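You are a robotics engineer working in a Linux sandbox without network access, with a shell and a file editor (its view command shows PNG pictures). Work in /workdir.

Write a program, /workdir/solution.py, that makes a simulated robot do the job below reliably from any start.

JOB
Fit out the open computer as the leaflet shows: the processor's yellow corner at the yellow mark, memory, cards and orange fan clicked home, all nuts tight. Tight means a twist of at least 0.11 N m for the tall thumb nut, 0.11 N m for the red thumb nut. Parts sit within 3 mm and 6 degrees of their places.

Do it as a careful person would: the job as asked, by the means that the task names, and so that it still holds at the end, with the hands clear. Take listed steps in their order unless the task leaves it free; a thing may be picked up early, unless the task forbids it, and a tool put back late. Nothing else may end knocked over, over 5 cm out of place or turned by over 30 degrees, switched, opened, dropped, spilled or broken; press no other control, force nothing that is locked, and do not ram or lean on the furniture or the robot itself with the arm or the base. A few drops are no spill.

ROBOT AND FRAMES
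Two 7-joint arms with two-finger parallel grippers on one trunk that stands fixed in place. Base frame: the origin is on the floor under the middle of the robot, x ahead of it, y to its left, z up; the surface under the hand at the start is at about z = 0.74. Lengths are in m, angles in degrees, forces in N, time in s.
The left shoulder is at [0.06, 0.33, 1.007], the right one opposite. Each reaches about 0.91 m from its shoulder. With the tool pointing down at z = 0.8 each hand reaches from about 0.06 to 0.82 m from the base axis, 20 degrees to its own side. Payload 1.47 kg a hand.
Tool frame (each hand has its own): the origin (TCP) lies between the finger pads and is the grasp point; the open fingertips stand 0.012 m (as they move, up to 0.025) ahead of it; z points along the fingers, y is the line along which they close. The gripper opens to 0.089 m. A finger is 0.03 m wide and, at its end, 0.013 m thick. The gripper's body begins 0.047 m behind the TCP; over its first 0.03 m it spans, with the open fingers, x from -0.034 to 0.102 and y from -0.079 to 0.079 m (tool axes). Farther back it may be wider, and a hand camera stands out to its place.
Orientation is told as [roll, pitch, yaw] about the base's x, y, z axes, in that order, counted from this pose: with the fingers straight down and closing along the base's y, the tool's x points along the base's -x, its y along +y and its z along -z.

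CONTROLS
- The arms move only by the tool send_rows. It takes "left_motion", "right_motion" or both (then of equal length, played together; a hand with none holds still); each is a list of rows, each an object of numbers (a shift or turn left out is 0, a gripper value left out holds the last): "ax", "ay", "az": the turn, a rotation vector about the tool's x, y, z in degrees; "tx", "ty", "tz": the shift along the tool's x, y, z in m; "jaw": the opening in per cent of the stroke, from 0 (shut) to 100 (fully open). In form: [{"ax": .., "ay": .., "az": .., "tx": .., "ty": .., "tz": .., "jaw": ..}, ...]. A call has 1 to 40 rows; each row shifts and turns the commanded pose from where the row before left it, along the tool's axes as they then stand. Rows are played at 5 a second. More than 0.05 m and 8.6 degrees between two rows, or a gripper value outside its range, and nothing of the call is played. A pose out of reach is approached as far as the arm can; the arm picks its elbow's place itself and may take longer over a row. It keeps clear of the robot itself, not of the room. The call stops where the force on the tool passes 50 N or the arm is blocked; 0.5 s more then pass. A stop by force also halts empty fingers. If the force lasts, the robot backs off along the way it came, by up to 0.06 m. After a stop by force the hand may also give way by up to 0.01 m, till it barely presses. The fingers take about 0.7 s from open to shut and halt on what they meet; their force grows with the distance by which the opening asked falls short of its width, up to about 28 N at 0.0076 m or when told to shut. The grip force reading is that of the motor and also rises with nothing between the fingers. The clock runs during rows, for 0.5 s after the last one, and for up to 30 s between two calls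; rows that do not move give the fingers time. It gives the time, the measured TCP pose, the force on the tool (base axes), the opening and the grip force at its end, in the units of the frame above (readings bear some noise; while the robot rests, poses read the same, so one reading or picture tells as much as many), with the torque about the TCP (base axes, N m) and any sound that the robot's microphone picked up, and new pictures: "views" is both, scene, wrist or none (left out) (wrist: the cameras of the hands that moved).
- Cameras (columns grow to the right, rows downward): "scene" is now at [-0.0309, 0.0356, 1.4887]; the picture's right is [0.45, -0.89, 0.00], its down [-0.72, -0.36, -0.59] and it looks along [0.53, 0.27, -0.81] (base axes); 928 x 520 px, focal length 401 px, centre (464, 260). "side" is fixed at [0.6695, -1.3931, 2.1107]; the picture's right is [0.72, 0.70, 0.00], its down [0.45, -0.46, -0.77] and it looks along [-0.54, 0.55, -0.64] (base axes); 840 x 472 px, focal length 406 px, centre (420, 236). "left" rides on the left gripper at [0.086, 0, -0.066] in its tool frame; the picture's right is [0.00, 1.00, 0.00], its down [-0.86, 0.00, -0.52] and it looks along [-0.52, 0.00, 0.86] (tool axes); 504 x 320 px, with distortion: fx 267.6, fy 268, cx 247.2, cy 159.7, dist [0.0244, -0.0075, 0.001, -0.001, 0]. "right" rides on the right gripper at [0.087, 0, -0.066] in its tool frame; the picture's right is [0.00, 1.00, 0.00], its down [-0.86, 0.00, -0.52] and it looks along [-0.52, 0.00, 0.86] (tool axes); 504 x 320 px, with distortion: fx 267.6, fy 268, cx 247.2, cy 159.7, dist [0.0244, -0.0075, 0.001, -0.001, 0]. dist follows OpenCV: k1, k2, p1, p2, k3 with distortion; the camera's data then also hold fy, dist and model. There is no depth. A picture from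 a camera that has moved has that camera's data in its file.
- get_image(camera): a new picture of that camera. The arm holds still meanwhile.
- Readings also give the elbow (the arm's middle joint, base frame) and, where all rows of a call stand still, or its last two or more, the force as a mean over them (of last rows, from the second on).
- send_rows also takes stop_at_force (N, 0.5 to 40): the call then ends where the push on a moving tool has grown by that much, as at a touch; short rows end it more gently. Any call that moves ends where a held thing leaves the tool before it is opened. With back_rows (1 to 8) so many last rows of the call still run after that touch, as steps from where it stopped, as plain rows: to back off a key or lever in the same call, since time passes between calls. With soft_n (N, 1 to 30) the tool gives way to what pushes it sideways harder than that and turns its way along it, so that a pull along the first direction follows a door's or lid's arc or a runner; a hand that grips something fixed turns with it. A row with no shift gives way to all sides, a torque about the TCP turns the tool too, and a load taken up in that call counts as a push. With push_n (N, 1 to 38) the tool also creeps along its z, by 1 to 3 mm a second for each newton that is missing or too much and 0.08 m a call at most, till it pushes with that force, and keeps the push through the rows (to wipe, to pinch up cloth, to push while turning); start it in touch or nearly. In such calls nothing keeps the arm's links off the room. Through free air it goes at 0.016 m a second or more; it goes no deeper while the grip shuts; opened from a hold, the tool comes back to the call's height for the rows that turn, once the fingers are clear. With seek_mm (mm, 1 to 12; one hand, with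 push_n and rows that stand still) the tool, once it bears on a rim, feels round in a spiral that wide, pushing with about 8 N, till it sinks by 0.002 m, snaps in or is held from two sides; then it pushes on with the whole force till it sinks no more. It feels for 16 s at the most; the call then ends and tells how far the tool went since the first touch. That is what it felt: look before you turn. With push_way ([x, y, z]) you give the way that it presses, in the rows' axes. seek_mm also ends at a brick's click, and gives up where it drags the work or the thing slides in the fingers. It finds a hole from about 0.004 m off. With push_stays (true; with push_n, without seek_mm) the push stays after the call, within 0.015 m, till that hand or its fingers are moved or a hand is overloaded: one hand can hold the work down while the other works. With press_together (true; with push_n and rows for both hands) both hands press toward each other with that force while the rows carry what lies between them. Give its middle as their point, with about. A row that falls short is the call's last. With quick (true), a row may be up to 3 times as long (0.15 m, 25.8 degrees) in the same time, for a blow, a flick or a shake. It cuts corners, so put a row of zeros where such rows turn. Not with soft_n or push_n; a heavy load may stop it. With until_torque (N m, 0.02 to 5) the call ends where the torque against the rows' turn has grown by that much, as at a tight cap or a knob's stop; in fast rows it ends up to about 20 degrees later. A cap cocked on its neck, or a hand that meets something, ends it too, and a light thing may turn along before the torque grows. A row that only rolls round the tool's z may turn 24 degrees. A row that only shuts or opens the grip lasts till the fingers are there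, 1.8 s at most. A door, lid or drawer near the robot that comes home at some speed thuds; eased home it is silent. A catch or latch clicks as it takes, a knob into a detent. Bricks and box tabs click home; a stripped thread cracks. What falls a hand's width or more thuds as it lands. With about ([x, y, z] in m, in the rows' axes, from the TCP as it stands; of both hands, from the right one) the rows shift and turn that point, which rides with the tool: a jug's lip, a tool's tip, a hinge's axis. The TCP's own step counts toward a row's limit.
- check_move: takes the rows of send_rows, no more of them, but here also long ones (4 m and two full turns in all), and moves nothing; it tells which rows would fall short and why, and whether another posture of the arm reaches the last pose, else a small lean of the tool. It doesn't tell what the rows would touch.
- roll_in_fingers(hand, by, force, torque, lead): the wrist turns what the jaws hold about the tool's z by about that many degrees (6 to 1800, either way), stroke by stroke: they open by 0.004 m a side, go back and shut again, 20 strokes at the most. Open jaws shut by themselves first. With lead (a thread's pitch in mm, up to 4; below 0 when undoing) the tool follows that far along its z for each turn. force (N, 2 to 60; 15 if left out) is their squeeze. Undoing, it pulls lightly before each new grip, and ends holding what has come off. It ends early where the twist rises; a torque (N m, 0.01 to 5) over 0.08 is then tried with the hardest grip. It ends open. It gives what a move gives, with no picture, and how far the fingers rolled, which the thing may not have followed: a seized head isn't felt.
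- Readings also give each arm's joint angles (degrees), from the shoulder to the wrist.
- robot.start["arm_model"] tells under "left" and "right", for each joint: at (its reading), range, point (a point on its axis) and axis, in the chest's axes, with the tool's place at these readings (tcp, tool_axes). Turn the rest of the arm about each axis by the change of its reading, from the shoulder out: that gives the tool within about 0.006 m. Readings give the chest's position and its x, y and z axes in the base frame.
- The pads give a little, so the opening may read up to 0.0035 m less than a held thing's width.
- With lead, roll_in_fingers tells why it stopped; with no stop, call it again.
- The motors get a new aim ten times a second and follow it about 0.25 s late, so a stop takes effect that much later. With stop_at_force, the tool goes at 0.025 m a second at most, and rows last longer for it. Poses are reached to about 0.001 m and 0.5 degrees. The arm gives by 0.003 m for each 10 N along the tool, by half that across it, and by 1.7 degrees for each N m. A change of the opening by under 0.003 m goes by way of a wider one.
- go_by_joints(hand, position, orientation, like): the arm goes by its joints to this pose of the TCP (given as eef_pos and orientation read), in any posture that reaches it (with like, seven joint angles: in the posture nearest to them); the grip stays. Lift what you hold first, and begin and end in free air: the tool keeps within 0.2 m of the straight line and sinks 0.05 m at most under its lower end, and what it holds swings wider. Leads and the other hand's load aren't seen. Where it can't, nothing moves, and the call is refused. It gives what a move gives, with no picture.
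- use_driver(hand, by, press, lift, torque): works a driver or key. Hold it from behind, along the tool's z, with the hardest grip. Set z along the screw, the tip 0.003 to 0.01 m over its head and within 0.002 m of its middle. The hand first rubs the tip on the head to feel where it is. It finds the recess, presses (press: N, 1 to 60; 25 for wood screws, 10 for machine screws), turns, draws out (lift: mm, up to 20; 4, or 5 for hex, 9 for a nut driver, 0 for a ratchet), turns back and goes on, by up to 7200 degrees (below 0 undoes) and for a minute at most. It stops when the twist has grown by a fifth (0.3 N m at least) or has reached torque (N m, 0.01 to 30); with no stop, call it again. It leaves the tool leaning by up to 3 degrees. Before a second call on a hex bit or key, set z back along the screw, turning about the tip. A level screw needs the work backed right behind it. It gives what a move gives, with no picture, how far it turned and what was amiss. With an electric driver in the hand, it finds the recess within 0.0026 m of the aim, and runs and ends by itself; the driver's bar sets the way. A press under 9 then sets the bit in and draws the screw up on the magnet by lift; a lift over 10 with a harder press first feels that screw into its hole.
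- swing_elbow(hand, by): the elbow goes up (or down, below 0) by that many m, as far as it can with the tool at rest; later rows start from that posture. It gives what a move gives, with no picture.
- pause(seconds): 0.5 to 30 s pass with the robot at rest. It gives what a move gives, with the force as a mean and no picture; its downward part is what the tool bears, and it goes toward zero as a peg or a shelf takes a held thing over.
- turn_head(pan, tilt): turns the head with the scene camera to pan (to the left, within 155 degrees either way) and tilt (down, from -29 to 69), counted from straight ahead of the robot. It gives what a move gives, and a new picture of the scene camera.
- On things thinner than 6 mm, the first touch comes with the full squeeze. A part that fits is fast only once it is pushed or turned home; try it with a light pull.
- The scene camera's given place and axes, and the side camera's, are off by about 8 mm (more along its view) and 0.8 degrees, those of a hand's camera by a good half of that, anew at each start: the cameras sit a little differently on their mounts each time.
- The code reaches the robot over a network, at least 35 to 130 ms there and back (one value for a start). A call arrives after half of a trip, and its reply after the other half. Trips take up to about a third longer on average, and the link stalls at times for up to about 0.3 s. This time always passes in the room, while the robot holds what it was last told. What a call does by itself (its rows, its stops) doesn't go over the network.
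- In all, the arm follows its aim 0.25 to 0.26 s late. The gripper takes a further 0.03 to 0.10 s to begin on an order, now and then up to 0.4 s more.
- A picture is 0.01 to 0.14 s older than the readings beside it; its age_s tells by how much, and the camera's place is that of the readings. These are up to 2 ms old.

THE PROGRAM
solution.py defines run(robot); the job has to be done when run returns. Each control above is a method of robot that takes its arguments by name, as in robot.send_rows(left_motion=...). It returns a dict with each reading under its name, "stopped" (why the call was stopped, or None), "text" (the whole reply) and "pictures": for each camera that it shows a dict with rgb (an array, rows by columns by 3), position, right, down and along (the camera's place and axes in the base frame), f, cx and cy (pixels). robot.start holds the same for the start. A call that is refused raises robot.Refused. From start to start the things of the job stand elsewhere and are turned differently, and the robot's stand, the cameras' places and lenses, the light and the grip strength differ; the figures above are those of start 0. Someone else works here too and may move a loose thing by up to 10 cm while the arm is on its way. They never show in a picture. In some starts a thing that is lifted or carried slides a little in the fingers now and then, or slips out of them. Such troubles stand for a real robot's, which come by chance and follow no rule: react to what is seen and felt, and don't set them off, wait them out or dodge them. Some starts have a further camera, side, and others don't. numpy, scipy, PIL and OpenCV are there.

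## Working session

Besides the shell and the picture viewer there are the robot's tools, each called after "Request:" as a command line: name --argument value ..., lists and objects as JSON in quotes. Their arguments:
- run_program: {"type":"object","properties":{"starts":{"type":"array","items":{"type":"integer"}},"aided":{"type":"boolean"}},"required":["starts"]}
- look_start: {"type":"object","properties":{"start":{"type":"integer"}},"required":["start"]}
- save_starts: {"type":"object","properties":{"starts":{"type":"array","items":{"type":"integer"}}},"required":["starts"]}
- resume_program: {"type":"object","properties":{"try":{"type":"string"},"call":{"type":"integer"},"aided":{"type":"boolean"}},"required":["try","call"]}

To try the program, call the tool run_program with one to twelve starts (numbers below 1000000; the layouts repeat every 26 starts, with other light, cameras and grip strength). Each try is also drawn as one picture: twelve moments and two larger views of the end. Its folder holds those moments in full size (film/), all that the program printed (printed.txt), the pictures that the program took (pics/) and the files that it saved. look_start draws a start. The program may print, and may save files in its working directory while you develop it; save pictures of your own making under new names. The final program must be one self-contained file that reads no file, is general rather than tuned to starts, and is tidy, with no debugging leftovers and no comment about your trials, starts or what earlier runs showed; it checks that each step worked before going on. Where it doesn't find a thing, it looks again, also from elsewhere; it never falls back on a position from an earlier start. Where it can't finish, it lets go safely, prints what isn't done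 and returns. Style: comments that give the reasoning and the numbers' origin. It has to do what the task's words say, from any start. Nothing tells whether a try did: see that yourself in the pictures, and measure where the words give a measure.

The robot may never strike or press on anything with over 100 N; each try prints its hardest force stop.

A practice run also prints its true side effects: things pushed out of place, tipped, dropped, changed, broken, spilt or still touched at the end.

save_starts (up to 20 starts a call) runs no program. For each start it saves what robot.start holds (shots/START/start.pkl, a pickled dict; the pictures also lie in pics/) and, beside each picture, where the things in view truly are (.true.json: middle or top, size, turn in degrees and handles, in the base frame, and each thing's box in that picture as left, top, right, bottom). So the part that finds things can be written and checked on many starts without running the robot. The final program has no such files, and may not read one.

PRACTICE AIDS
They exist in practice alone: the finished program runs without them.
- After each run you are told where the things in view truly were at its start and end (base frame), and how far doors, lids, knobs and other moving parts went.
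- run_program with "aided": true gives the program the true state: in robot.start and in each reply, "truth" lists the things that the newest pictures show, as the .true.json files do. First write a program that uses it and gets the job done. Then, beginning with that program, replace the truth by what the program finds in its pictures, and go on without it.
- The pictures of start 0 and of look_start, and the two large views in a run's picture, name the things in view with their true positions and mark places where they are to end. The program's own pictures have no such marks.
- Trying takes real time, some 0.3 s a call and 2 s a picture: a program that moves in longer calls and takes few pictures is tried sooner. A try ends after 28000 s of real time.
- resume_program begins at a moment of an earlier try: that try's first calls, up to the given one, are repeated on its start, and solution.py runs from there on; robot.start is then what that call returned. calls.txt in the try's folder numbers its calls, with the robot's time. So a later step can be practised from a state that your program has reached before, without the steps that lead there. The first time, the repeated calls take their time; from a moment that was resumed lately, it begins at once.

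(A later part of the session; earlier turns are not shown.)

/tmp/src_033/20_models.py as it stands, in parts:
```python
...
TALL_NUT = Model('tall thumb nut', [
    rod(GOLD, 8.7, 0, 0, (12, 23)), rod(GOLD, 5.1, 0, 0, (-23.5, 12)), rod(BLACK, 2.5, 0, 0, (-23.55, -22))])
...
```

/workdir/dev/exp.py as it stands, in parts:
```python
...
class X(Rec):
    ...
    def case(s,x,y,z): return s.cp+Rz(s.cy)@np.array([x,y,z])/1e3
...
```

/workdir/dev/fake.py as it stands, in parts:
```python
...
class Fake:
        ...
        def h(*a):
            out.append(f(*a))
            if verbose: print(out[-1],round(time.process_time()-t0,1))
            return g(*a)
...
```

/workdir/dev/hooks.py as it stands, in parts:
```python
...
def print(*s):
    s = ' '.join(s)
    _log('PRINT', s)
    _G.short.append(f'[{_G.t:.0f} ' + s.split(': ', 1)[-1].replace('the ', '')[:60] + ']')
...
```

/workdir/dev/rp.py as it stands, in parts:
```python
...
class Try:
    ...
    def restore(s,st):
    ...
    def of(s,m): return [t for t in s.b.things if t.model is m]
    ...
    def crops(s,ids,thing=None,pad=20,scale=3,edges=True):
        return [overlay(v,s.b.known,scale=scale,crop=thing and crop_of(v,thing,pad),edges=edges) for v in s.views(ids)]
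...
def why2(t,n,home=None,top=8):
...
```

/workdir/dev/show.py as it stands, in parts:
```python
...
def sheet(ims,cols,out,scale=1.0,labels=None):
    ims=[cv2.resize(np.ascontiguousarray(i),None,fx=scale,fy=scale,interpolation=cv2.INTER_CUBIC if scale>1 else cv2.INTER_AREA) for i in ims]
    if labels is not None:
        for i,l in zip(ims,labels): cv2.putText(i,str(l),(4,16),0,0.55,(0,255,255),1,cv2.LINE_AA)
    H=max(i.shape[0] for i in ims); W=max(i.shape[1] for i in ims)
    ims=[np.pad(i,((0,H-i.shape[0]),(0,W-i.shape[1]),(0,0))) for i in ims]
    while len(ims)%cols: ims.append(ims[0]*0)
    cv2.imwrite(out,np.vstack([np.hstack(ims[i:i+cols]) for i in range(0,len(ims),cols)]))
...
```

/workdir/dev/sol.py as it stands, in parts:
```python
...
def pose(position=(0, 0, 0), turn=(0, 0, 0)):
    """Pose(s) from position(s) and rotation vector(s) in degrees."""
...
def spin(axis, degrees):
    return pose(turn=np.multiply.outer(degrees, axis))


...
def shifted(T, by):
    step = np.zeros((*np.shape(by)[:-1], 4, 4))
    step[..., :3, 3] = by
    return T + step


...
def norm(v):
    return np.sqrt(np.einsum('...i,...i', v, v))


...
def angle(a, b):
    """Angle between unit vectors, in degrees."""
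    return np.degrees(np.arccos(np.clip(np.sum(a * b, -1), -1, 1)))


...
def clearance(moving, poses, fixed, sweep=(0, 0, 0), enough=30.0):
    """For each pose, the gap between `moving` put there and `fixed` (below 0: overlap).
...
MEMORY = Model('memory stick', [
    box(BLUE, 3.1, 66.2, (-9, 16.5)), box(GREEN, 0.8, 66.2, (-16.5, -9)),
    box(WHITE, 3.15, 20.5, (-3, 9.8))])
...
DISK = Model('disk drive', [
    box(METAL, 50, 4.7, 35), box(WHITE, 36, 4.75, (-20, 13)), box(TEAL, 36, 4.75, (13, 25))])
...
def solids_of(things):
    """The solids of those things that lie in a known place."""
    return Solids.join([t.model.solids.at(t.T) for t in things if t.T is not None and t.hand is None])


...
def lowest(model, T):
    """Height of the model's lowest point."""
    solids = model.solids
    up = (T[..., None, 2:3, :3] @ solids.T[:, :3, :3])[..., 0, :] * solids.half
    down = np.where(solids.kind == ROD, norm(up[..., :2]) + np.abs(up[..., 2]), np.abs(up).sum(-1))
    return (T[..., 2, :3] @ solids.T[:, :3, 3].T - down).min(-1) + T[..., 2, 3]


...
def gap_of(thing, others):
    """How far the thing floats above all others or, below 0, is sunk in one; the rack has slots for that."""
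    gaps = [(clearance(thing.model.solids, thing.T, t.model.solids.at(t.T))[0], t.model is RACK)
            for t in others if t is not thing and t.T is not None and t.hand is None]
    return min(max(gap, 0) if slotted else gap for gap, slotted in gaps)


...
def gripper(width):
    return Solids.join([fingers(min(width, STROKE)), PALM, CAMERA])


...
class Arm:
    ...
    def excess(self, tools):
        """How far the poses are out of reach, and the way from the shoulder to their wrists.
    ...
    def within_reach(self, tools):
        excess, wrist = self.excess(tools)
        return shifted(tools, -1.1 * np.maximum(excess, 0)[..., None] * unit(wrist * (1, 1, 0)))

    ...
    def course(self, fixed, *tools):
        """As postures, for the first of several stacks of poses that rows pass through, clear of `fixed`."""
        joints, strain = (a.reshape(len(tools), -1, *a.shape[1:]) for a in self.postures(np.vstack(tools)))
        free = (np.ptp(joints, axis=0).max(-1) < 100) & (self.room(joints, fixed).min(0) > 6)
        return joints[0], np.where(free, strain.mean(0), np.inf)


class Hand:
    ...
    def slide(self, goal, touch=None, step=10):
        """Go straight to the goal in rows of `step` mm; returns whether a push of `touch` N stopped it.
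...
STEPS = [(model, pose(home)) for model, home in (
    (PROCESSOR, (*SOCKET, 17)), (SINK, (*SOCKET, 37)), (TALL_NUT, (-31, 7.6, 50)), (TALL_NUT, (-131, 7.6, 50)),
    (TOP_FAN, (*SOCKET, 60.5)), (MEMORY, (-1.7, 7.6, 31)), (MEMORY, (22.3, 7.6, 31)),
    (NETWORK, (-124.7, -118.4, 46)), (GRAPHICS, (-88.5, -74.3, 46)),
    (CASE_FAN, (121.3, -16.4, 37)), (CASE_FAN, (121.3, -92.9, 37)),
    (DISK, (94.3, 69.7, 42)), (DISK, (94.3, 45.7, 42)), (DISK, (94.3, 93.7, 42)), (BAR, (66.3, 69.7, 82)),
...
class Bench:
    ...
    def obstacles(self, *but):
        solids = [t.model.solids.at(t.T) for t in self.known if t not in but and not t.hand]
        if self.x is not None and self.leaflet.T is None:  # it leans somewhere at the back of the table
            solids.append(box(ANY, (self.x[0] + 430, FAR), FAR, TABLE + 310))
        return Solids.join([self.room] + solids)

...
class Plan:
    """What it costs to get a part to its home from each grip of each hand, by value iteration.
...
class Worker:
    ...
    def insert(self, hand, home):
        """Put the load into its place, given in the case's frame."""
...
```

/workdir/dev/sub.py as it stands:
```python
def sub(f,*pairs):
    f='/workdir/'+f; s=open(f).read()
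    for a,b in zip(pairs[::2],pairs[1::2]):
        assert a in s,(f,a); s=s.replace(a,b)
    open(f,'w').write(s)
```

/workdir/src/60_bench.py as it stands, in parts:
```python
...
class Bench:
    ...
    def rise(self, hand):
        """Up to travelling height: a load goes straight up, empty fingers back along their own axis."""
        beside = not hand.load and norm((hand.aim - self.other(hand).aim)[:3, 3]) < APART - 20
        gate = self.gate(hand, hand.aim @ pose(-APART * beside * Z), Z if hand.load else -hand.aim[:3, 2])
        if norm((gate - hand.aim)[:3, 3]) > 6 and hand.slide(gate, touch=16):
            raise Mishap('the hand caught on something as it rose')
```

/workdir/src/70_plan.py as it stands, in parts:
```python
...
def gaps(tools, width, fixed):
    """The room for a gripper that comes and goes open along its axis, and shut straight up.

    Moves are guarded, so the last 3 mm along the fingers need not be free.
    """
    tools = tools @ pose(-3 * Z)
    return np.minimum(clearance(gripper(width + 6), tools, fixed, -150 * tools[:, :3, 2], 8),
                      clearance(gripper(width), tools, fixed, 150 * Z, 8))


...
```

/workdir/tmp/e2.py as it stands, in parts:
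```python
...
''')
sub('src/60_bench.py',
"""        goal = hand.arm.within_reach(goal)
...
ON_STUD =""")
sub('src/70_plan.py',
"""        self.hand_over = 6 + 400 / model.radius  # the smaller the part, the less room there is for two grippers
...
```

```bash
cd /workdir; cat src/62_eyes*; cat src/30_views*
```

```text
# --------------------------------------------------------------------- looking
# How far a thing may be from where it is thought to be, in mm and degrees.  Neighbouring edge
# points err alike, so a spread that is to hold its own against them is a quarter of the true one.
STILL = np.array([4, 4, 0.2, 0.3, 0.3, 4])  # measured before, and not touched since
GRIPPED = np.array([0.2, 0.05, 0.2, 0.1, 0.5, 0.1])  # in the tool's axes, as the fingers shut on it
SLID = np.array([1.5, 0.1, 3, 0.3, 5, 0.3])  # the pads fix all but two slides and a swing
SLIDES = np.array([(x, 0, z, 0, swing, 0) for x, z, swing in (
    (0, 0, 0), (0, 6, 0), (0, 12, 0), (6, 0, 0), (-6, 0, 0), (0, 2, 10), (0, 2, -10))], float)
SEATED = np.array([0.5, 0.5, 0.05, 0.1, 0.1, 1])
STUCK = pose([8 * Z] + [6 * Z] * 4, 12 * np.array([0 * Z, X, -X, Y, -Y]))  # ways to stick above the seat
ON_STUD = np.array([0.1, 0.1, 2, 0.1, 0.1, 0.1])
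DRIFT = np.array([1.5, 1.5, 0.01, 0.002, 0.002, 0.5])  # the case stands loose and creeps as parts go in


def upright(thing):
    """Of the poses in which a part looks alike, the one with z most nearly up; a lying nut gets a level y."""
    if thing.model not in KINDS:
        return thing.T
    kind = KINDS[thing.model]
    T = max(thing.T @ kind.twins, key=lambda T: T[2, 2])
    return T @ spin(Z, np.degrees(np.arctan2(T[2, 1], T[2, 0]))) if kind.round and abs(T[2, 2]) < 0.99 else T


class Eyes:
    """Takes pictures with the hand cameras and keeps the bench's things up to date by them."""

    def __init__(self, bench):
        self.bench = bench

    def look(self, hand):
        picture = hand.picture()
        tools = {h: h.tool for h in self.bench.hands}
        # The picture and the readings each tell the tool's pose with a noise of their own.
        tools[hand] = nudged(hand.tool, difference(camera_pose(picture) @ inverse(MOUNT), hand.tool) / 2)
        robot = Solids.join([part for h, T in tools.items() for part in (
            fingers(h.width).at(T), PALM.at(T), h.arm.solids(h.joints))] + [CAMERA.at(tools[self.bench.other(hand)])])
        robot.half = robot.half + 1
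        view = View(picture, hand, tools, robot, hand.mount)
        view.gain = hand.gain
        return view

    def look_at(self, hand, spots, distance):
        """One view of each spot, from directions that differ and that nothing blocks."""
        bench, other, views = self.bench, self.bench.other(hand), []
        turns = FROM_ASIDE if other.load else FROM_ABOVE
        turns, scales = np.tile(turns, (3, 1, 1)), np.repeat([1, 1.25, 1.6], len(turns))
        sight = (turns @ hand.mount)[:, :3, :3] @ unit(Z - 0.15 * Y)  # the fingers hide the picture's foot
        if not other.load:
            bench.park(other)
        fixed, screens = bench.round_about(hand), Solids.join([bench.obstacles(), gripper(other.width).at(other.tool)])
        for spot in spots:
            tools = shifted(turns, spot - (distance * scales)[:, None] * sight - turns[:, :3, :3] @ hand.mount[:3, 3])
            joints, strain = hand.arm.postures(tools)
            cost = (strain + np.abs(joints - hand.joints).max(2) / 150).min(1) + 3 * scales
            cost += RANDOM.random(len(cost)) / 2  # so that a second look round differs from the first
            cost[(clearance(hand.body(), tools, fixed) < 15) | (norm((tools - other.tool)[:, :3, 3]) < APART)] = np.inf
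            cost += 2 * (clearance(box(ANY, 1, 1, 1), pose(spot - 30 * sight), screens, -200 * sight) < 0)
            for view in views:
                toward = view.camera[:3, 3] - spot
                apart = norm(unit(toward) + sight) + norm(view.camera[:3, 0] - (tools @ hand.mount)[:, :3, 0]) / 4
                cost += 3 * np.exp(-(apart / 0.6) ** 2) * (norm(toward) < 1.5 * distance)
            for k in np.argsort(cost)[:min(np.isfinite(cost).sum(), 4)]:
                try:
                    bench.travel(hand, tools[k], alone=False)
                except Mishap:
                    continue
                views.append(self.look(hand))
                break
        return views

    def cover(self, hand):
        """Views of the table as far as the hand sees it, row by row; each shows about 560 x 360 mm."""
        bench = self.bench
        xs, ys = (np.linspace(a + 70, b - 80, n) for (a, b), n in ((bench.x, 3), (bench.y, 6)))
        spots = np.array([(x, y, TABLE) for k, y in enumerate(ys) for x in xs[::(-1) ** k]])
        spots = spots[(norm(spots - hand.arm.shoulder) < 1000) & (spots[:, 1] < hand.arm.shoulder[1] + 500)]
        return self.look_at(hand, [spot for spot in spots if not bench.under_leaflet(spot)], 290)

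    def identify(self, views, wanted, near=None, patient=True):
        """Search the views for those of the things that are lost, all over the table or `near` a spot.

        The clearest finds are taken first, and the pixels that they explain count no more.  Later
        rounds go through the table in bands, as a false trail in one could outweigh a faint true one.
        The second tries resting poses only: two black fans side by side look like one lying across them.
        """
        bench = self.bench
        x, y = (bench.x + (-30, 30), bench.y + (-30, 30)) if near is None else near[:2, None] + (-170, 170)
        canvases = [Canvas(view, bench.known) for view in views]
        for least, floating, bands, free in ((0.55, 8, 1, 1), (0.45, 8, 2, 0), (0.45, 8, 4, 1), (0.33, 25, 3, 1))[:3 + patient]:
            for thing in [t for t in wanted if t.T is None and t.seat is None]:
                model, seeds = thing.model, [] if thing.last is None else [*thing.last @ spin(Z, (0, 180))]
                if model in RACK_SLOTS and bench.rack.T is not None:
                    seeds += [slot for T in bench.rack.T @ spin(Z, (0, 180)) for slot in T @ RACK_SLOTS[model]]
                finds = []
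                for band in itertools.pairwise(np.linspace(*y, 1 + (bands if model.loose and near is None else 1))):
                    # The leaflet leans against the wall at the back.
                    found, like, met = search(model, canvases, bench.known, x + (300 * (model is LEAFLET), 0), band,
                                              [T for T in seeds if band[0] < T[1, 3] < band[1]], free and model.loose)
                    plausible = (like > 0.3 * (met < 0.55) and not bench.under_leaflet(found.T[:3, 3])
                                 and -10 < gap_of(found, bench.known) < floating + 10 * (bench.rack.T is None))
                    if plausible and met > least if model.loose else met > (0.1 if like > 0.8 or model is RACK else 0.2):
                        finds.append((met, found))
                if finds:
                    met, found = max(finds, key=lambda find: find[0])
                    thing.T = upright(found)
                    thing.sure = not model.loose or met > 0.6 and thing.T[2, 2] > 0.9995 and model.radius > 30
                    for canvas in canvases:
                        canvas.paint(thing, keep=True)

    def survey(self):
        """Find the table, the case and everything else, and calibrate the cameras on them."""
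        bench, hand = self.bench, self.bench.left
        views = []
        for goal in OVERVIEW:
            bench.travel(hand, goal)
            views.append(self.look(hand))
        hand.gain[:] = balance(views)
        bench.set_table(find_table(views))
        self.identify(views, [bench.leaflet])
        views += self.cover(hand)
        self.identify(views[:3] + views[3::4], [bench.case])
        if bench.case.T is None:
            raise Mishap('the case is nowhere to be seen')
        close = self.look_at(hand, apply(bench.case.T, np.array([(-90, 40, 0), (-90, -60, 0), (60, -60, 0), (60, 60, 0)])), 260)
        fit([bench.case], views[:3] + close, bench.known, [LEVEL], (16, 12, 8, 5), calibrate=True)
        fit([bench.case], views + close, bench.known, [LEVEL], (6, 4, 3, 2), shaky=True, calibrate=True)
        bench.set_table(find_table(views + close))
        bench.leaflet.lose()
        self.identify(views, bench.things, patient=False)
        self.settle_rack(views)
        things = bench.known[1:]
        fit(things, views + close, bench.known, [freedom(t) for t in things], (3, 2), shaky=True, calibrate=True)
        # The right camera is calibrated on what the left one has measured.
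        corner = min(apply(bench.case.T, CASE.corners * (0.7, 0.7, 0)), key=lambda p: norm(p - bench.right.arm.shoulder))
        more = self.cover(bench.right) + self.look_at(bench.right, corner + np.array([120 * X, 0 * X]), 280)
        bench.right.gain[:] = balance(more)
        things = [t for t in things if t is not bench.leaflet]
        fit(things, more, bench.known, [STILL / 20] * len(things), (12, 8, 5, 3, 2), shaky=True, calibrate=True)
        self.identify(views + more, bench.things)

    def settle_rack(self, views):
        """The rack shows best once the parts in it are explained, and it must have them in its slots."""
        bench, rack = self.bench, self.bench.rack
        if rack.T is not None:
            rack.lose()
        self.identify(views, [rack])
        parts, turns = [t for t in bench.known if t.model in RACK_SLOTS], spin(Z, (0, 180))
        options = [] if rack.T is None else [*rack.T @ turns]
        options += [T @ inverse(slot) for t in parts if t.T[2, 2] > 0.99 for T in t.T @ turns for slot in RACK_SLOTS[t.model]]
        if options:
            rack.T = max(options, key=lambda T: sum(norm((T @ RACK_SLOTS[t.model] - t.T)[:, :3, 3]).min() < 15 for t in parts))
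            refit(rack, views, bench.known)
            rack.sure = True

    def review(self, views):
        """Mark as lost the things whose colours or edges are missing where they should show, and all that they carry.

        Even of the rack's faint edges a quarter are met; by chance, about a tenth are.
        """
        bench, gone = self.bench, []
        canvases = [Canvas(view, bench.known) for view in views]
        for thing in bench.lying + [t for t in bench.known if t.model in (RACK, PEG_BOARD)]:
            _, like, pixels = np.sum([c.paint(thing) for c in canvases], 0)
            first, (share, count) = thing.T, fit([thing], facing(thing, views, 4), bench.known, [STILL / 4], (3, 2))
            thing.T = first
            if like < -0.5 * pixels - 100 or share * count < 0.17 * count - 8:
                gone += [thing] + [t for t in bench.lying if not thing.model.loose and gap_of(t, [thing]) < 3]
        for thing in set(gone):
            thing.lose()

    def measure(self, thing, views):
        """Fit a thing anew to close views; if it does not show in them where it was, it is lost."""
        bench = self.bench
        thing.lose()
        found, like, met = polish(thing.model, thing.last[None], [Canvas(v, bench.known) for v in views], bench.known)
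        if thing.model.loose:
            met = settle(found, views, bench.known)
        if met > 0.5 and like > 0 or met > 0.35 and like > 0.5:
            thing.T, thing.sure, thing.views = upright(found), True, views

    def look_round(self, spots, distance):
        """Views of the spots by the left hand, unless only the right is free or it is much nearer."""
        hand = min(self.bench.hands, key=lambda h: norm(spots[0] - h.arm.shoulder) + 80 * (h.name == 'right') + FAR * bool(h.load))
        return self.look_at(hand, spots, distance)

    def inspect(self, thing):
        """Measure a thing closely from three sides; if it is not there, search round about, then everywhere."""
        bench, views = self.bench, []
        if thing.T is not None:
            views = self.look_round([thing.T[:3, 3]] * 3, 220 + thing.model.radius / 2 * (not thing.model.loose))
            self.measure(thing, views)
        if thing.T is None and thing.last is not None:
            spot = np.append(thing.last[:2, 3], TABLE + 20)
            views += self.look_round(spot + 40 * np.array([X, Y, -X, -Y]), 300)
            self.review(views)
            if bench.rack.T is not None:
                self.identify(views, bench.things, spot)
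        if thing.T is None:
            views += [view for hand in bench.hands if not hand.load for view in self.cover(hand)]
            self.review(views)
            if bench.rack.T is None:
                self.identify(views, bench.things, patient=False)
                self.settle_rack(views)
            self.identify(views, bench.things)
        thing.sought = True
        if thing.T is None:
            raise Mishap(f'the {thing.model.name} is nowhere to be seen')

    def locate(self, thing, views):
        """Measure anew a thing that should be where it was; the newest view must show it there."""
        bench, first = self.bench, thing.T
        if thing.hand:
            return self.locate_held(thing, views)
        spread = DRIFT if thing is bench.case else STILL
        share, count = fit([thing], views[-1:], bench.known, [spread], (8, 5, 3, 2))
        if share * count < 0.25 * count - (20 if thing is bench.case else 2):  # a load may hide nearly all of the case
            thing.T, thing.sure = first, False
            raise Mishap(f'the {thing.model.name} is not where it was')
        thing.T = first
        if thing.views and thing.model.loose:
            settle(thing, thing.views + views, bench.known)
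        else:
            fit([thing], views, bench.known, [spread], (8, 5, 3, 2), shaky=True)
        bench.carry_seated()

    def locate_held(self, thing, views):
        """A held thing sits as it was gripped, unless it plainly fits better where it may have slid to."""
        first, known, reaches = thing.T, self.bench.known, (12, 8, 5, 3, 2)
        share = fit([thing], views, known, [GRIPPED], reaches, shaky=True)[0]
        if share < 0.6 or stray(thing, first) > 2.5:
            options = [(first, GRIPPED, 1.2)] + [(T, SLID, 1) for T in nudged(first, SLIDES)]
            if best_fit(thing, views, known, options, reaches, shaky=True) < 0.25:
                thing.T = first

    def inspect_held(self, hand):
        """Its own camera sees a load from one side only, so the other one measures where it has slid to."""
        bench, thing = self.bench, hand.load
        goal = shifted(hand.aim, (max(bench.x[0] + 130, 440), 130, HIGH + 90) - bench.place(thing)[:3, 3])
        thing.sure = True
        bench.travel(hand, goal)
        views = self.look_at(bench.other(hand), [bench.place(thing)[:3, 3]] * 3, 260)
        if len(views) > 1:
            self.locate_held(thing, views)

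    def locate_seated(self, thing, views, home):
        """A part that was let go in its place is there, unless it plainly fits better otherwise."""
        bench = self.bench
        fit([bench.case], views, bench.known, [DRIFT], (8, 5, 3, 2), shaky=True)
        bench.carry_seated()
        T = min(bench.case.T @ home @ KINDS[thing.model].turns, key=lambda T: stray(thing, T))
        if thing.model is PROCESSOR:  # too flat for a tilt to show; colours tell which corner is the yellow one
            share = best_fit(thing, views, bench.known, [(T, PLUMB / 4, 1)], (8, 6, 4, 3, 2))
            canvases = [Canvas(view, [t for t in bench.known if t is not thing]) for view in views]
            thing.T = max(thing.T @ spin(Z, range(0, 360, 90)),
                          key=lambda T: sum(c.paint(Thing(PROCESSOR, T))[0] for c in canvases))
            return share
        options = [(T, SEATED, 1.15), (T, LOOSE / 4, 1), (thing.T, LOOSE / 4, 1)]
        share = best_fit(thing, views, bench.known, options)
        if share < 0.6:
            share = best_fit(thing, views, bench.known, options + [(stuck, LOOSE / 4, 1) for stuck in T @ STUCK])
        return share

    def inspect_seated(self, thing, home):
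        """Measure from three sides a part that should be in its place or nearly so."""
        views = self.look_round([thing.T[:3, 3]] * 3, 220)
        if self.locate_seated(thing, views, home) > 0.4:
            thing.sure = True
        else:
            self.measure(thing, views)

    def locate_nut(self, nut, views, home):
        """Measure how far down its stud a nut is."""
        bench = self.bench
        self.locate(bench.case, views)
        best_fit(nut, views, bench.known, [(bench.case.T @ shifted(home, up * Z), ON_STUD, 1) for up in (0, 3, 6)])
        nut.seat = inverse(bench.case.T) @ nut.T
# --------------------------------------------------------------------- seeing

class Thing:
    """A model and where it is: in the base frame or, while a hand holds it, in that tool's."""

    def __init__(self, model, T=None):
        self.model, self.T, self.hand = model, T, None
        self.seat = None  # its pose in the case's frame, once it is built in
        self.last = None  # where it was before it was lost
        self.sought = True  # false from when it is lost until it has been looked for
        self.sure = False  # whether its pose is good enough to grip it by
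        self.fast = False  # whether it has clicked home or has caught its thread
        self.views = []  # the close views by which it was last measured
        self.failed = []  # hands and grips that came to nothing

    def lose(self):
        self.last, self.T, self.seat, self.views = self.T, None, None, []
        self.sure = self.sought = False

    def place(self, tools):
        return self.T if self.hand is None else tools[self.hand] @ self.T


def solids_of(things):
    """The solids of those things that lie in a known place."""
    return Solids.join([t.model.solids.at(t.T) for t in things if t.T is not None and t.hand is None])


class View:
    """One picture of a hand camera, freed of distortion, with both tools as they then stood."""

    def __init__(self, picture, hand, tools, grippers, mount):
        self.hand, self.tools, self.grippers, self.mount = hand, tools, grippers, mount
        self.focal = np.array([picture['f'], picture['fy']])
        self.centre = np.array([picture['cx'], picture['cy']])
        K = np.diag([*self.focal, 1.0])
        K[:2, 2] = self.centre
        self.size = np.array(picture['rgb'].shape[1::-1])
        maps = cv2.initUndistortRectifyMap(K, np.array(picture['dist']), None, K, tuple(self.size), cv2.CV_32FC1)
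        self.rgb = cv2.remap(np.ascontiguousarray(picture['rgb']), *maps, cv2.INTER_CUBIC,
                             borderMode=cv2.BORDER_REPLICATE)
        self.gain = np.ones(3)
        self.shift = np.zeros(3)  # what fits have added to the tool's position as it was read

    @property
    def camera(self):
        return self.tools[self.hand] @ self.mount

    def project(self, points):
        """Pixels of points given in the camera's frame."""
        return points[..., :2] / np.maximum(points[..., 2:], 1) * self.focal + self.centre

    def inside(self, pixels, border=0):
        room = np.minimum(pixels, self.size - 1 - pixels) - border
        return np.minimum(room[..., 0], room[..., 1]) >= 0

    def may_show(self, middle, radius):
        """Whether a ball in the camera's frame reaches into the picture."""
        slack = radius * self.focal[0] / np.maximum(middle[..., 2:], 1)
        return (middle[..., 2] > 20) & self.inside(self.project(middle), -slack)

    def scene(self, things):
        """The solids of the things and grippers in the camera's frame, and whose each one is."""
        many = [t.model.solids.at(t.place(self.tools)) for t in things] + [self.grippers]
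        return Solids.join(many).at(inverse(self.camera)), np.repeat(range(len(many)), list(map(len, many)))

    def rays(self, pixels):
        return np.column_stack([(pixels - self.centre) / self.focal, np.ones(len(pixels))])

    def render(self, pixels, solids):
        """Depth, index and shade of the solid at each pixel."""
        rays, back = self.rays(pixels), inverse(solids.T)
        depth, hit = cast(rays, solids)
        p = (np.einsum('nij,nj->ni', back[hit, :3, :3], rays * depth[:, None]) + back[hit, :3, 3]) / solids.half[hit]
        normal = p * ((np.abs(p) > 0.999) | ((solids.kind[hit] == ROD) & (np.abs(p[:, 2]) < 0.999))[:, None] * (X + Y > 0))
        up = np.einsum('ni,ni->n', normal, (back[:, :3, :3] @ self.camera[2, :3])[hit])
        return depth, hit, np.where(hit < 0, ANY, solids.paint[hit] + (up < 0.55))

    def grid(self, step):
        """Every step-th pixel: its place and its colour as the camera gave it."""
        pixels = np.stack(np.meshgrid(*(np.arange(0, n, step) for n in self.size)), -1)
        return pixels.reshape(-1, 2), self.rgb[::step, ::step].reshape(-1, 3).astype(float)


def balance(views):
    """Gains that give the table its standard colour: it is the commonest blue-grey ahead of the robot."""
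    found = [CLOTH_COLOUR[None]]
    for view in views:
        pixels, colours = view.grid(4)
        rays = view.rays(pixels) @ view.camera[:3, :3].T
        spots = view.camera[:3, 3] + rays * (TABLE - view.camera[2, 3]) / np.minimum(rays[:, 2:], -1e-3)
        f = features(colours)
        found.append(colours[(np.abs(spots[:, :2] - (600, 330)) < (200, 430)).all(1)
                             & (np.abs(f - (-0.18, 0.08, 4.7)) < (0.15, 0.14, 0.9)).all(1)])
    found = np.vstack(found)
    tint = features(found)[:, :2]
    return CLOTH_COLOUR / np.median(found[norm(tint - np.median(tint, 0)) < 0.04], 0)
```

```bash
cd /workdir; (timeout 300 python3 dev/fake.py 7 2>&1 | tail -8 | cut -c1-600) & 
grep -n "PALM\|CAMERA\|def fingers\|def fingertip" -A3 src/20_models.py | head -50
cat > tmp/a1.py <<'E'
import sys; sys.path.insert(0,'dev')
from rp import *
t=Try('034_start475')
acts=[e for e in t.ev if e[0]=='act']
t.restore(acts[18][-1])
n=[n for n in t.of(TALL_NUT) if n.seat is None][0]
b=t.b; h=b.left; fixed=b.obstacles(n)
p=Plan(b,TALL_NUT,STEPS[3][1])
G=np.tile(p.grips,(6,1)); G['T']=spin(Z,5*np.arange(6)[:,None])@G['T']; on=np.tile(p.onward[0],6); G=G.ravel()
tools=n.T@G['T']; tilt=angle(tools[:,:3,2],-Z)
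ex=np.maximum(h.arm.excess(tools)[0],h.arm.excess(shifted(tools,35*Z))[0])
for k in np.flatnonzero((ex<8)&(tilt<80)&(tools[:,2,0]>0)):
    T=tools[k:k+1]; T3=T@pose(-3*Z); w=G['width'][k]
    a,c=clearance(gripper(w+6),T3,fixed,-150*T[:,:3,2],8)[0],clearance(gripper(w),T3,fixed,150*Z,8)[0]
    if a<-6: continue
    ends=[h.arm.within_reach(e) for e in (shifted(T,120*Z),T@pose(-150*Z))]
    print('tilt %.0f ex %.0f yaw %.0f'%(tilt[k],ex[k],np.degrees(np.arctan2(T[0,1,2],T[0,0,2]))),tools[k,:3,3].round(),'back %.1f up %.1f'%(a,c),on[k].round(),h.arm.course(fixed,T,*ends)[1].round(1))
E
python3 tmp/a1.py 2>&1 | cut -c1-250 | head -60; wait
```

```text
173:def fingertip(width):
174-    """How far the fingertips stand ahead of the TCP; they swing on 55 mm links."""
175-    return np.sqrt(55 ** 2 - (width / 2 - 9.035) ** 2) - 30.039
176-
--
178:def fingers(width):
179-    """Each is a pad with a rib on its back, under two links; the outer one's size was measured by touch."""
180-    y, tip = width / 2, fingertip(width)
181-    one = Solids.join([box(ANY, 16, (y, y + 6), (tip - 41, tip)), box(ANY, 9, (y, y + 12.5), (tip - 41, tip - 5)),
--
187:PALM = Solids.join([box(ANY, 8, 76, (-57, -43)), box(ANY, 8, 84, (-90, -57)), box(ANY, (-27, 36), 51, (-155, -47)),
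188-                    box(ANY, (-57, -27), 17, (-120, -84)), rod(ANY, 42, 0, 0, (-270, -155))])
189:CAMERA = Solids.join([box(ANY, (73, 111), 21, (-100, -67)), box(ANY, (36, 90), 17, (-128, -95))])
tilt 60 ex 5 yaw 18 [887.  80. 798.] back -3.4 up -9.6 11.0 [[inf inf inf]]
tilt 75 ex -5 yaw 18 [874.  76. 782.] back 3.2 up -2.8 inf [[inf inf inf]]
tilt 60 ex -2 yaw 18 [873.  76. 784.] back -0.3 up -5.1 11.0 [[0.8 1.6 1. ]]
tilt 75 ex 6 yaw 23 [875.  74. 782.] back 8.0 up 6.1 inf [[inf inf inf]]
7 cpu 67 t 1580 go 63  proc:L45v45 proc:Li heat:Li tall:Li[the fingers cannot get at the tall thumb] FAIL(tall thumb nut)  oran:Li memo:L15i15 memo:L15i15 netw:Li grap:Li case:Li case:Li disk:Li disk:Li disk:Li clam:Li red:R15v15 red:Li red:L45v45 red:Li powe:Li
```

```bash
cd /workdir; cp -r src /tmp/src_034; cat > tmp/e.py <<'E'
import sys; sys.path.insert(0,'dev')
from sub import sub
sub('src/70_plan.py','''    Moves are guarded, so the last 3 mm along the fingers need not be free.
''','''    Moves are guarded, so the last 3 mm along the fingers need not be free.  Under an overhang,
    it can as a last resort first draw back the way it came.
''','''                      clearance(gripper(width), tools, fixed, 150 * Z, 8))''','''                      np.maximum(clearance(gripper(width), tools, fixed, 150 * Z, 8), -2))''')
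sub('src/60_bench.py','''        beside = not hand.load''','''        if hand.load and self.leaflet.T is not None:  # first out from under the leaflet, which leans
            backs = hand.aim @ pose(-np.outer(range(0, 100, 20), Z))
            if k := (clearance(gripper(hand.width), backs, solids_of([self.leaflet]), 150 * Z) > 1).argmax():
                hand.slide(backs[k], touch=16)
        beside = not hand.load''')
E
python3 tmp/e.py; dev/build.sh; (timeout 300 python3 dev/fake.py 7 2>&1 | tail -8 | cut -c1-600) & 
cat > tmp/a1.py <<'E'
import sys; sys.path.insert(0,'dev')
from rp import *
def truth(t,name):
    i=max(i for i in t.raw if i<=t.last)
    for j in range(i,max(i-6,0),-1):
        r=[(np.round(np.array(o['centre'])*1000),o['yaw'],o['tilt'],o.get('foot_top_z')) for o in t.raw[j]['truth'] or [] if name in o['name']]
        if r: return r
def at(run,time,code='drag'):
    t=Try(run); t.last=0
    for e in t.ev:
        if e[0]=='view': t.last=e[1]
        if e[0]=='act' and e[1].startswith(code) and e[-1]['readings']['time_s']>time: return t.restore(e[-1])
if __name__=='__main__':
  ims=[]
  for run,time in (('034_start474',2110),('034_start481',1580),('034_start487',1900)):
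    t=at(run,time); n=min((n for n in t.of(DISK) if n.T is not None and n.seat is None),key=lambda n:n.T[2,3])
    print(run,truth(t,'disk'),'lowest',lowest(DISK,n.T),'gap',gap_of(n,[o for o in t.b.known if o is not n and o.model.name!='table']), t.b.case.T[:3,3].round(), t.b.x,t.b.y)
    why2(t,n,top=3)
    ims+=t.crops([t.last-1,t.last],n,60,1.5)
  sheet(ims,2,'/workdir/tmp/a.png',1)
E
python3 tmp/a1.py 2>&1 | cut -c1-350 | head -60; wait
```

```text
034_start474 [(array([532., 149., 782.]), -90.0, 0, [0.747, 0.817]), (array([556., 148., 782.]), 90.0, 0, [0.747, 0.817]), (array([661., 247., 745.]), 90.0, 90, [0.74, 0.749])] lowest 739.9999505195996 gap -3.950126887225069 [487. 242. 740.] [290. 890.] [-162.  758.]
disk drive pick inf at [660. 246. 745.] case [ -5. 173.   5.] up [0. 1. 0.]
  tilt 0 w 70 [(-14.3, 'leafle'), (-4.0, 'case75'), (-2.0, 'case3')] onward [20. 19.] excess [-118, 136]
  tilt 0 w 70 [(-14.3, 'leafle'), (-4.0, 'case75'), (-2.0, 'case3')] onward [20. 19.] excess [-118, 136]
  tilt 15 w 70 [(-14.3, 'leafle'), (-4.0, 'case75'), (-2.0, 'case3')] onward [22. 21.] excess [-120, 182]
Traceback (most recent call last):
  File "/workdir/tmp/a1.py", line 19, in <module>
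    ims+=t.crops([t.last-1,t.last],n,60,1.5)
         ~~~~~~~^^^^^^^^^^^^^^^^^^^^^^^^^^^^
  File "/workdir/dev/rp.py", line 42, in crops
    return [overlay(v,s.b.known,scale=scale,crop=thing and crop_of(v,thing,pad),edges=edges) for v in s.views(ids)]
            ~~~~~~~^^^^^^^^^^^^^^^^^^^^^^^^^^^^^^^^^^^^^^^^^^^^^^^^^^^^^^^^^^^^^^^^^^^^^^^^^
  File "/workdir/dev/off.py", line 48, in overlay
    im=im[y0:y1,x0:x1].copy(); im[e]=(255,0,255)
       ~~^^^^^^^^^^^^^
TypeError: slice indices must be integers or None or have an __index__ method
7 cpu 78 t 1681 go 70  proc:L45v45 proc:Li heat:Li tall:Li tall:L60v60 tall:Li oran:Li memo:L15i15 memo:L15i15 netw:Li grap:Li case:Li case:Li disk:Li disk:Li disk:Li clam:Li red:R15v15 red:Li red:L45v45 red:Li powe:Li
```

```bash
cd /workdir; sed -i 's/n,60,1.5)/n,50,2)/' tmp/a1.py; python3 tmp/a1.py 2>&1 | cut -c1-350 | head -60; grep -n "^CASE = " -B12 -A42 src/20_models.py | cut -c1-190
```

```text
034_start474 [(array([532., 149., 782.]), -90.0, 0, [0.747, 0.817]), (array([556., 148., 782.]), 90.0, 0, [0.747, 0.817]), (array([661., 247., 745.]), 90.0, 90, [0.74, 0.749])] lowest 739.9999505195996 gap -3.950126887225069 [487. 242. 740.] [290. 890.] [-162.  758.]
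disk drive pick inf at [660. 246. 745.] case [ -5. 173.   5.] up [0. 1. 0.]
  tilt 0 w 70 [(-14.3, 'leafle'), (-4.0, 'case75'), (-2.0, 'case3')] onward [20. 19.] excess [-118, 136]
  tilt 0 w 70 [(-14.3, 'leafle'), (-4.0, 'case75'), (-2.0, 'case3')] onward [20. 19.] excess [-118, 136]
  tilt 15 w 70 [(-14.3, 'leafle'), (-4.0, 'case75'), (-2.0, 'case3')] onward [22. 21.] excess [-120, 182]
034_start481 [(array([497., 146., 782.]), -90.0, 0, [0.747, 0.817]), (array([604., 235., 745.]), -92.0, 90, [0.74, 0.749]), (array([474., 145., 782.]), -90.0, 0, [0.747, 0.817])] lowest 740.0000253014205 gap -0.5293129779717987 [428. 241. 740.] [242. 834.] [-162.  758.]
disk drive pick inf at [605. 235. 745.] case [  5. 177.   5.] up [0. 1. 0.]
  tilt 15 w 70 [(-10.2, 'leafle'), (-5.5, 'case3'), (-3.3, 'case70')] onward [22. 21.] excess [-144, -1]
  tilt 15 w 70 [(-10.2, 'leafle'), (-5.5, 'case3'), (-3.3, 'case70')] onward [22. 21.] excess [-144, -1]
  tilt 0 w 70 [(-10.4, 'leafle'), (-5.4, 'case3'), (0.1, 'case0')] onward [19. 19.] excess [-160, 40]
034_start487 [(array([486., 142., 782.]), 89.0, 0, [0.747, 0.817]), (array([594., 288., 745.]), -91.0, 90, [0.74, 0.749]), (array([462., 141., 782.]), -91.0, 0, [0.747, 0.817])] lowest 739.999590263088 gap 6.475002452221673 [417. 236. 740.] [242. 834.] [-162.  758.]
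disk drive pick inf at [594. 288. 745.] case [-53. 177.   5.] up [ 0. -1.  0.]
  tilt 15 w 70 [(-5.5, 'case3'), (0.0, 'case0'), (0.2, 'case75')] onward [21. 21.] excess [-185, 120]
  tilt 15 w 70 [(-5.5, 'case3'), (0.0, 'case0'), (0.2, 'case75')] onward [21. 21.] excess [-185, 120]
  tilt 30 w 70 [(-5.5, 'case3'), (-1.3, 'leafle'), (-0.9, 'case0')] onward [24. 24.] excess [-182, 173]
92-        # Turned about its first solid, which is its most striking one, it looks much the same.
93-        pivot = pose(self.solids.T[0, :3, 3])
94-        turns = [0 * Z, 180 * Z, 180 * X, 180 * Y, 90 * Z, -90 * Z, 90 * X, -90 * X]
95-        self.lookalikes = pivot @ pose(turn=turns[:8 if loose else 1 + yaw // 180]) @ inverse(pivot)
96-
97-
98-def fitting(paint, x, y, top):
99-    """A glossy block on the board; its sides mirror the board's green."""
100-    return Solids.join([box(GREEN, x, y, (12, top - 2)), box(paint, x, y, (top - 2, top))])
101-
102-
103-SOCKET = (-81, 7.6)
104:CASE = Model('case', [
105-    box(METAL, (-165.5, 153), 135, (0, 7)),
106-    box(GREEN, (-162.5, 36.2), (-126, 76.2), (7, 11.7)),
107-    *(box(METAL, (-165.5, 153), (133.3 * s, 135.2 * s), (7, 25.2)) for s in (-1, 1)),
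108-    box(METAL, (-165.5, -163.8), 135.2, (7, 93.6)),
109-    box(BLACK, (153, 165), 134.5, (0, 93.6)),
110-    Solids.join([
111-        box(BLACK, 22.4, 22.4, (12, 14)), box(GOLD, 16.35, 16.35, (14, 14.2)),
112-        *(box(BLACK, (11, 22.2), (20, 22.2), (12, 19)).at(spin(Z, a)) for a in (0, 90, 180, 270)),
113-        *(box(BLACK, (20, 22.2), (11, 22.2), (12, 19)).at(spin(Z, a)) for a in (0, 90, 180, 270)),
114-        *(rod(paint, 2.3, x, 0, z) for x in (-50, 50) for paint, z in ((GREEN, (12, 31)), (METAL, (31, 33))))
115-    ]).at(pose((*SOCKET, 0))),
116-    box(YELLOW, (-115.5, -97.3), (-26.8, -8.7), (11.7, 12.2), WEDGE),
117-    *(rod(paint, 2.6, -111 + 12 * k, 55.8, z) for k in range(6) for paint, z in ((GREEN, (12, 20)), (METAL, (20, 21)))),
118-    *(fitting(BLUE, (x - 4.55, x + 4.55), (-62.6, 77.7), 18.5) for x in (-1.7, 22.3)),
119-    fitting(WHITE, (-126.7, -35.2), (-73.2, -64.2), 18.4),
120-    fitting(WHITE, (-126.7, -97.3), (-117.3, -108.3), 18.4),
121-    fitting(DARK, (-20.2, 14), (-115.5, -86.4), 17.8),
122-    fitting(METAL, (-163.8, -152.2), (-41.3, 60.5), 29.5),
123-    *(tray(BLACK, (40.7, 148), (y - 8.4, y + 8.4), (7, 32), 2.6) for y in (45.7, 69.7, 93.7)),
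124-    *(box(BLACK, (43, 146), (y - 6, y + 6), (7, 7.1)) for y in (45.7, 69.7, 93.7)),
125-    *(tray(BLACK, (105.3, 137.4), (y - 33.7, y + 33.7), (7, 27.2), 2.8) for y in (-16.4, -92.9)),
126-    *(rod(METAL, radius, 66.3, y, z) for y in (21.5, 117.9) for radius, z in ((4.4, (7, 77)), (2.5, (77, 93)))),
127-    tray(METAL, (-160, -1.7), (77.8, 126), (7, 24), 3)], points=700, loose=False)
128-
129-PROCESSOR = Model('processor', [
130-    box(GREEN, 19, 19, (-2.25, -0.75)), box(WHITE, 16.2, 16.2, (-0.75, 2.25)),
131-    box(YELLOW, (-16, -3.1), (-16, -3.1), (2, 2.3), WEDGE)])
132-SINK = Model('heat sink', [
133-    box(METAL, 27, 27, (-11, 17.6)), box(METAL, 60, 9, (-12.5, -10.5)), box(ORANGE, 18, 18, (-17.5, -12.5)),
134-    *(rod(BLACK, 2.6, x, 0, (-12.55, -10.45)) for x in (-50, 50))])
135-TALL_NUT = Model('tall thumb nut', [
136-    rod(GOLD, 8.7, 0, 0, (12, 23)), rod(GOLD, 5.1, 0, 0, (-23.5, 12)), rod(BLACK, 2.5, 0, 0, (-23.55, -22))])
137-RED_NUT = Model('red thumb nut', [
138-    rod(RED, 10.5, 0, 0, (-0.6, 9.5)), rod(RED, 6.6, 0, 0, (-10, -0.6)), rod(BLACK, 2.5, 0, 0, (-10.05, -9))])
139-TOP_FAN = Model('orange fan', [box(BLACK, 29.7, 29.7, (-9.5, 9.2)), rod(ORANGE, 27, 0, 0, (0, 9.4))])
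140-MEMORY = Model('memory stick', [
141-    box(BLUE, 3.1, 66.2, (-9, 16.5)), box(GREEN, 0.8, 66.2, (-16.5, -9)),
142-    box(WHITE, 3.15, 20.5, (-3, 9.8))])
143-GRAPHICS = Model('graphics card', [
144-    box(RED, (-72, 73), (4.8, 6.4), (-24.6, 27.7)), box(GOLD, (-33.9, 49.1), (4.8, 6.4), (-32, -24.6)),
145-    box(METAL, (-73, -72), (-8.7, 8), (-24.6, 32)), box(RED, (-42, 52), (-8.3, 4.8), (-20, 24.6)),
146-    rod(BLACK, 18.5, 4.7, (-8.4, 0), 2)])
```

```bash
cd /workdir; cat > tmp/a2.py <<'E'
import sys; sys.path.insert(0,'tmp')
from a1 import *
ims=[]
for run,time,m,nm in (('034_start474',595,TALL_NUT,'tall'),('034_start490',640,TALL_NUT,'tall'),('034_start481',760,TALL_NUT,'tall'),('034_start474',705,MEMORY,'memory'),('034_start481',870,MEMORY,'memory'),):
    t=at(run,time); ns=[n for n in t.of(m) if n.T is not None and n.seat is None]; n=min(ns,key=lambda n:norm((n.T-t.b.case.T)[:3,3]))
    print(run,truth(t,nm),'lowest',round(lowest(m,n.T)),'case', t.b.case.T[:3,3].round(), t.b.x,t.b.y)
    why2(t,n,top=3)
    ims+=t.crops([t.last-1,t.last],n,50,2,edges=False)
sheet(ims,4,'/workdir/tmp/a.png',1)
E
python3 tmp/a2.py 2>&1 | cut -c1-300 | head -60
```

```text
034_start474 [(array([773.,  73., 763.]), 93.0, 0, [0.74, 0.787]), (array([609., 166., 765.]), -112.0, 118, [0.745, 0.786])] lowest 747 case [487. 242. 740.] [290. 890.] [-162.  758.]
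tall thumb nut pick inf at [610. 167. 767.] case [ 75. 123.  27.] up [ 0.85  0.   -0.52]
  tilt 27 w 10 [(-3.7, 'case70'), (-3.5, 'case3'), (-2.0, 'case71')] onward [29. 23.] excess [-183, 108]
  tilt 27 w 10 [(-3.7, 'case70'), (-3.5, 'case3'), (-2.0, 'case71')] onward [29. 23.] excess [-183, 108]
  tilt 1 w 10 [(-4.7, 'case70'), (-3.1, 'case71'), (0.6, 'case3')] onward [29. 23.] excess [-140, 36]
034_start490 [(array([433., 270., 794.]), 54.0, 0, [0.771, 0.818]), (array([534., 279., 755.]), -166.0, 83, [0.74, 0.769])] lowest 747 case [425. 239. 740.] [242. 834.] [-162.  758.]
tall thumb nut pick inf at [534. 280. 755.] case [-40. 108.  15.] up [ 0.99 -0.    0.11]
  tilt 24 w 17 [(-4.2, 'case75'), (-0.1, 'case3'), (3.9, 'case74')] onward [20. 21.] excess [-237, 155]
  tilt 36 w 17 [(-4.2, 'case75'), (0.0, 'case3'), (0.4, 'case71')] onward [21. 22.] excess [-212, -44]
  tilt 9 w 17 [(-4.2, 'case75'), (-0.2, 'case3'), (3.7, 'case74')] onward [19. 20.] excess [-244, 98]
034_start481 [(array([436., 271., 794.]), 165.0, 0, [0.771, 0.818]), (array([558.,  64., 748.]), -67.0, 84, [0.733, 0.762])] lowest 740 case [428. 240. 740.] [242. 834.] [-162.  758.]
tall thumb nut pick inf at [559.  65. 747.] case [174. 131.   7.] up [1.  0.  0.1]
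  tilt 37 w 17 [(-2.5, 'room0'), (-2.5, 'table'), (-2.1, 'case5')] onward [11. 12.] excess [-81, -194]
  tilt 37 w 17 [(-2.5, 'room0'), (-2.5, 'table'), (-2.1, 'case5')] onward [26. 27.] excess [-81, -194]
  tilt 47 w 17 [(-3.8, 'room0'), (-3.8, 'table'), (-0.7, 'case5')] onward [10. 11.] excess [-111, -231]
034_start474 [(array([450., 388., 771.]), -90.0, 30, [0.752, 0.791]), (array([444., 517., 768.]), 5.0, 0, [0.752, 0.785])] lowest 750 case [487. 242. 740.] [290. 890.] [-162.  758.]
memory stick pick inf at [449. 388. 769.] case [-146.  -38.   29.] up [0.47 0.06 0.88]
  tilt 30 w 6 [(-11.2, 'case4'), (-1.2, 'networ'), (0.5, 'case44')] onward [3. 4.] excess [-209, 260]
  tilt 30 w 6 [(-11.2, 'case4'), (-1.2, 'networ'), (0.5, 'case44')] onward [4. 4.] excess [-209, 260]
  tilt 30 w 6 [(-11.5, 'case4'), (-0.6, 'networ'), (-0.4, 'case44')] onward [3. 3.] excess [-223, 252]
034_start481 [(array([432., 362., 778.]), 89.0, 98, [0.772, 0.784]), (array([392., 509., 768.]), 6.0, 0, [0.752, 0.785])] lowest 775 case [428. 240. 740.] [242. 834.] [-162.  758.]
memory stick pick inf at [432. 362. 778.] case [-121.    3.   38.] up [-1.  0. -0.]
  tilt 45 w 33 [(-8.2, 'case4'), (8.0, 'case f'), (8.0, 'case f')] onward [26. 26.] excess [-523, -27]
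  tilt 30 w 33 [(-9.1, 'case4'), (3.2, 'heat s'), (8.0, 'case f')] onward [24. 24.] excess [-508, -11]
  tilt 30 w 33 [(-9.1, 'case4'), (3.2, 'heat s'), (8.0, 'case f')] onward [24. 24.] excess [-508, -11]
```

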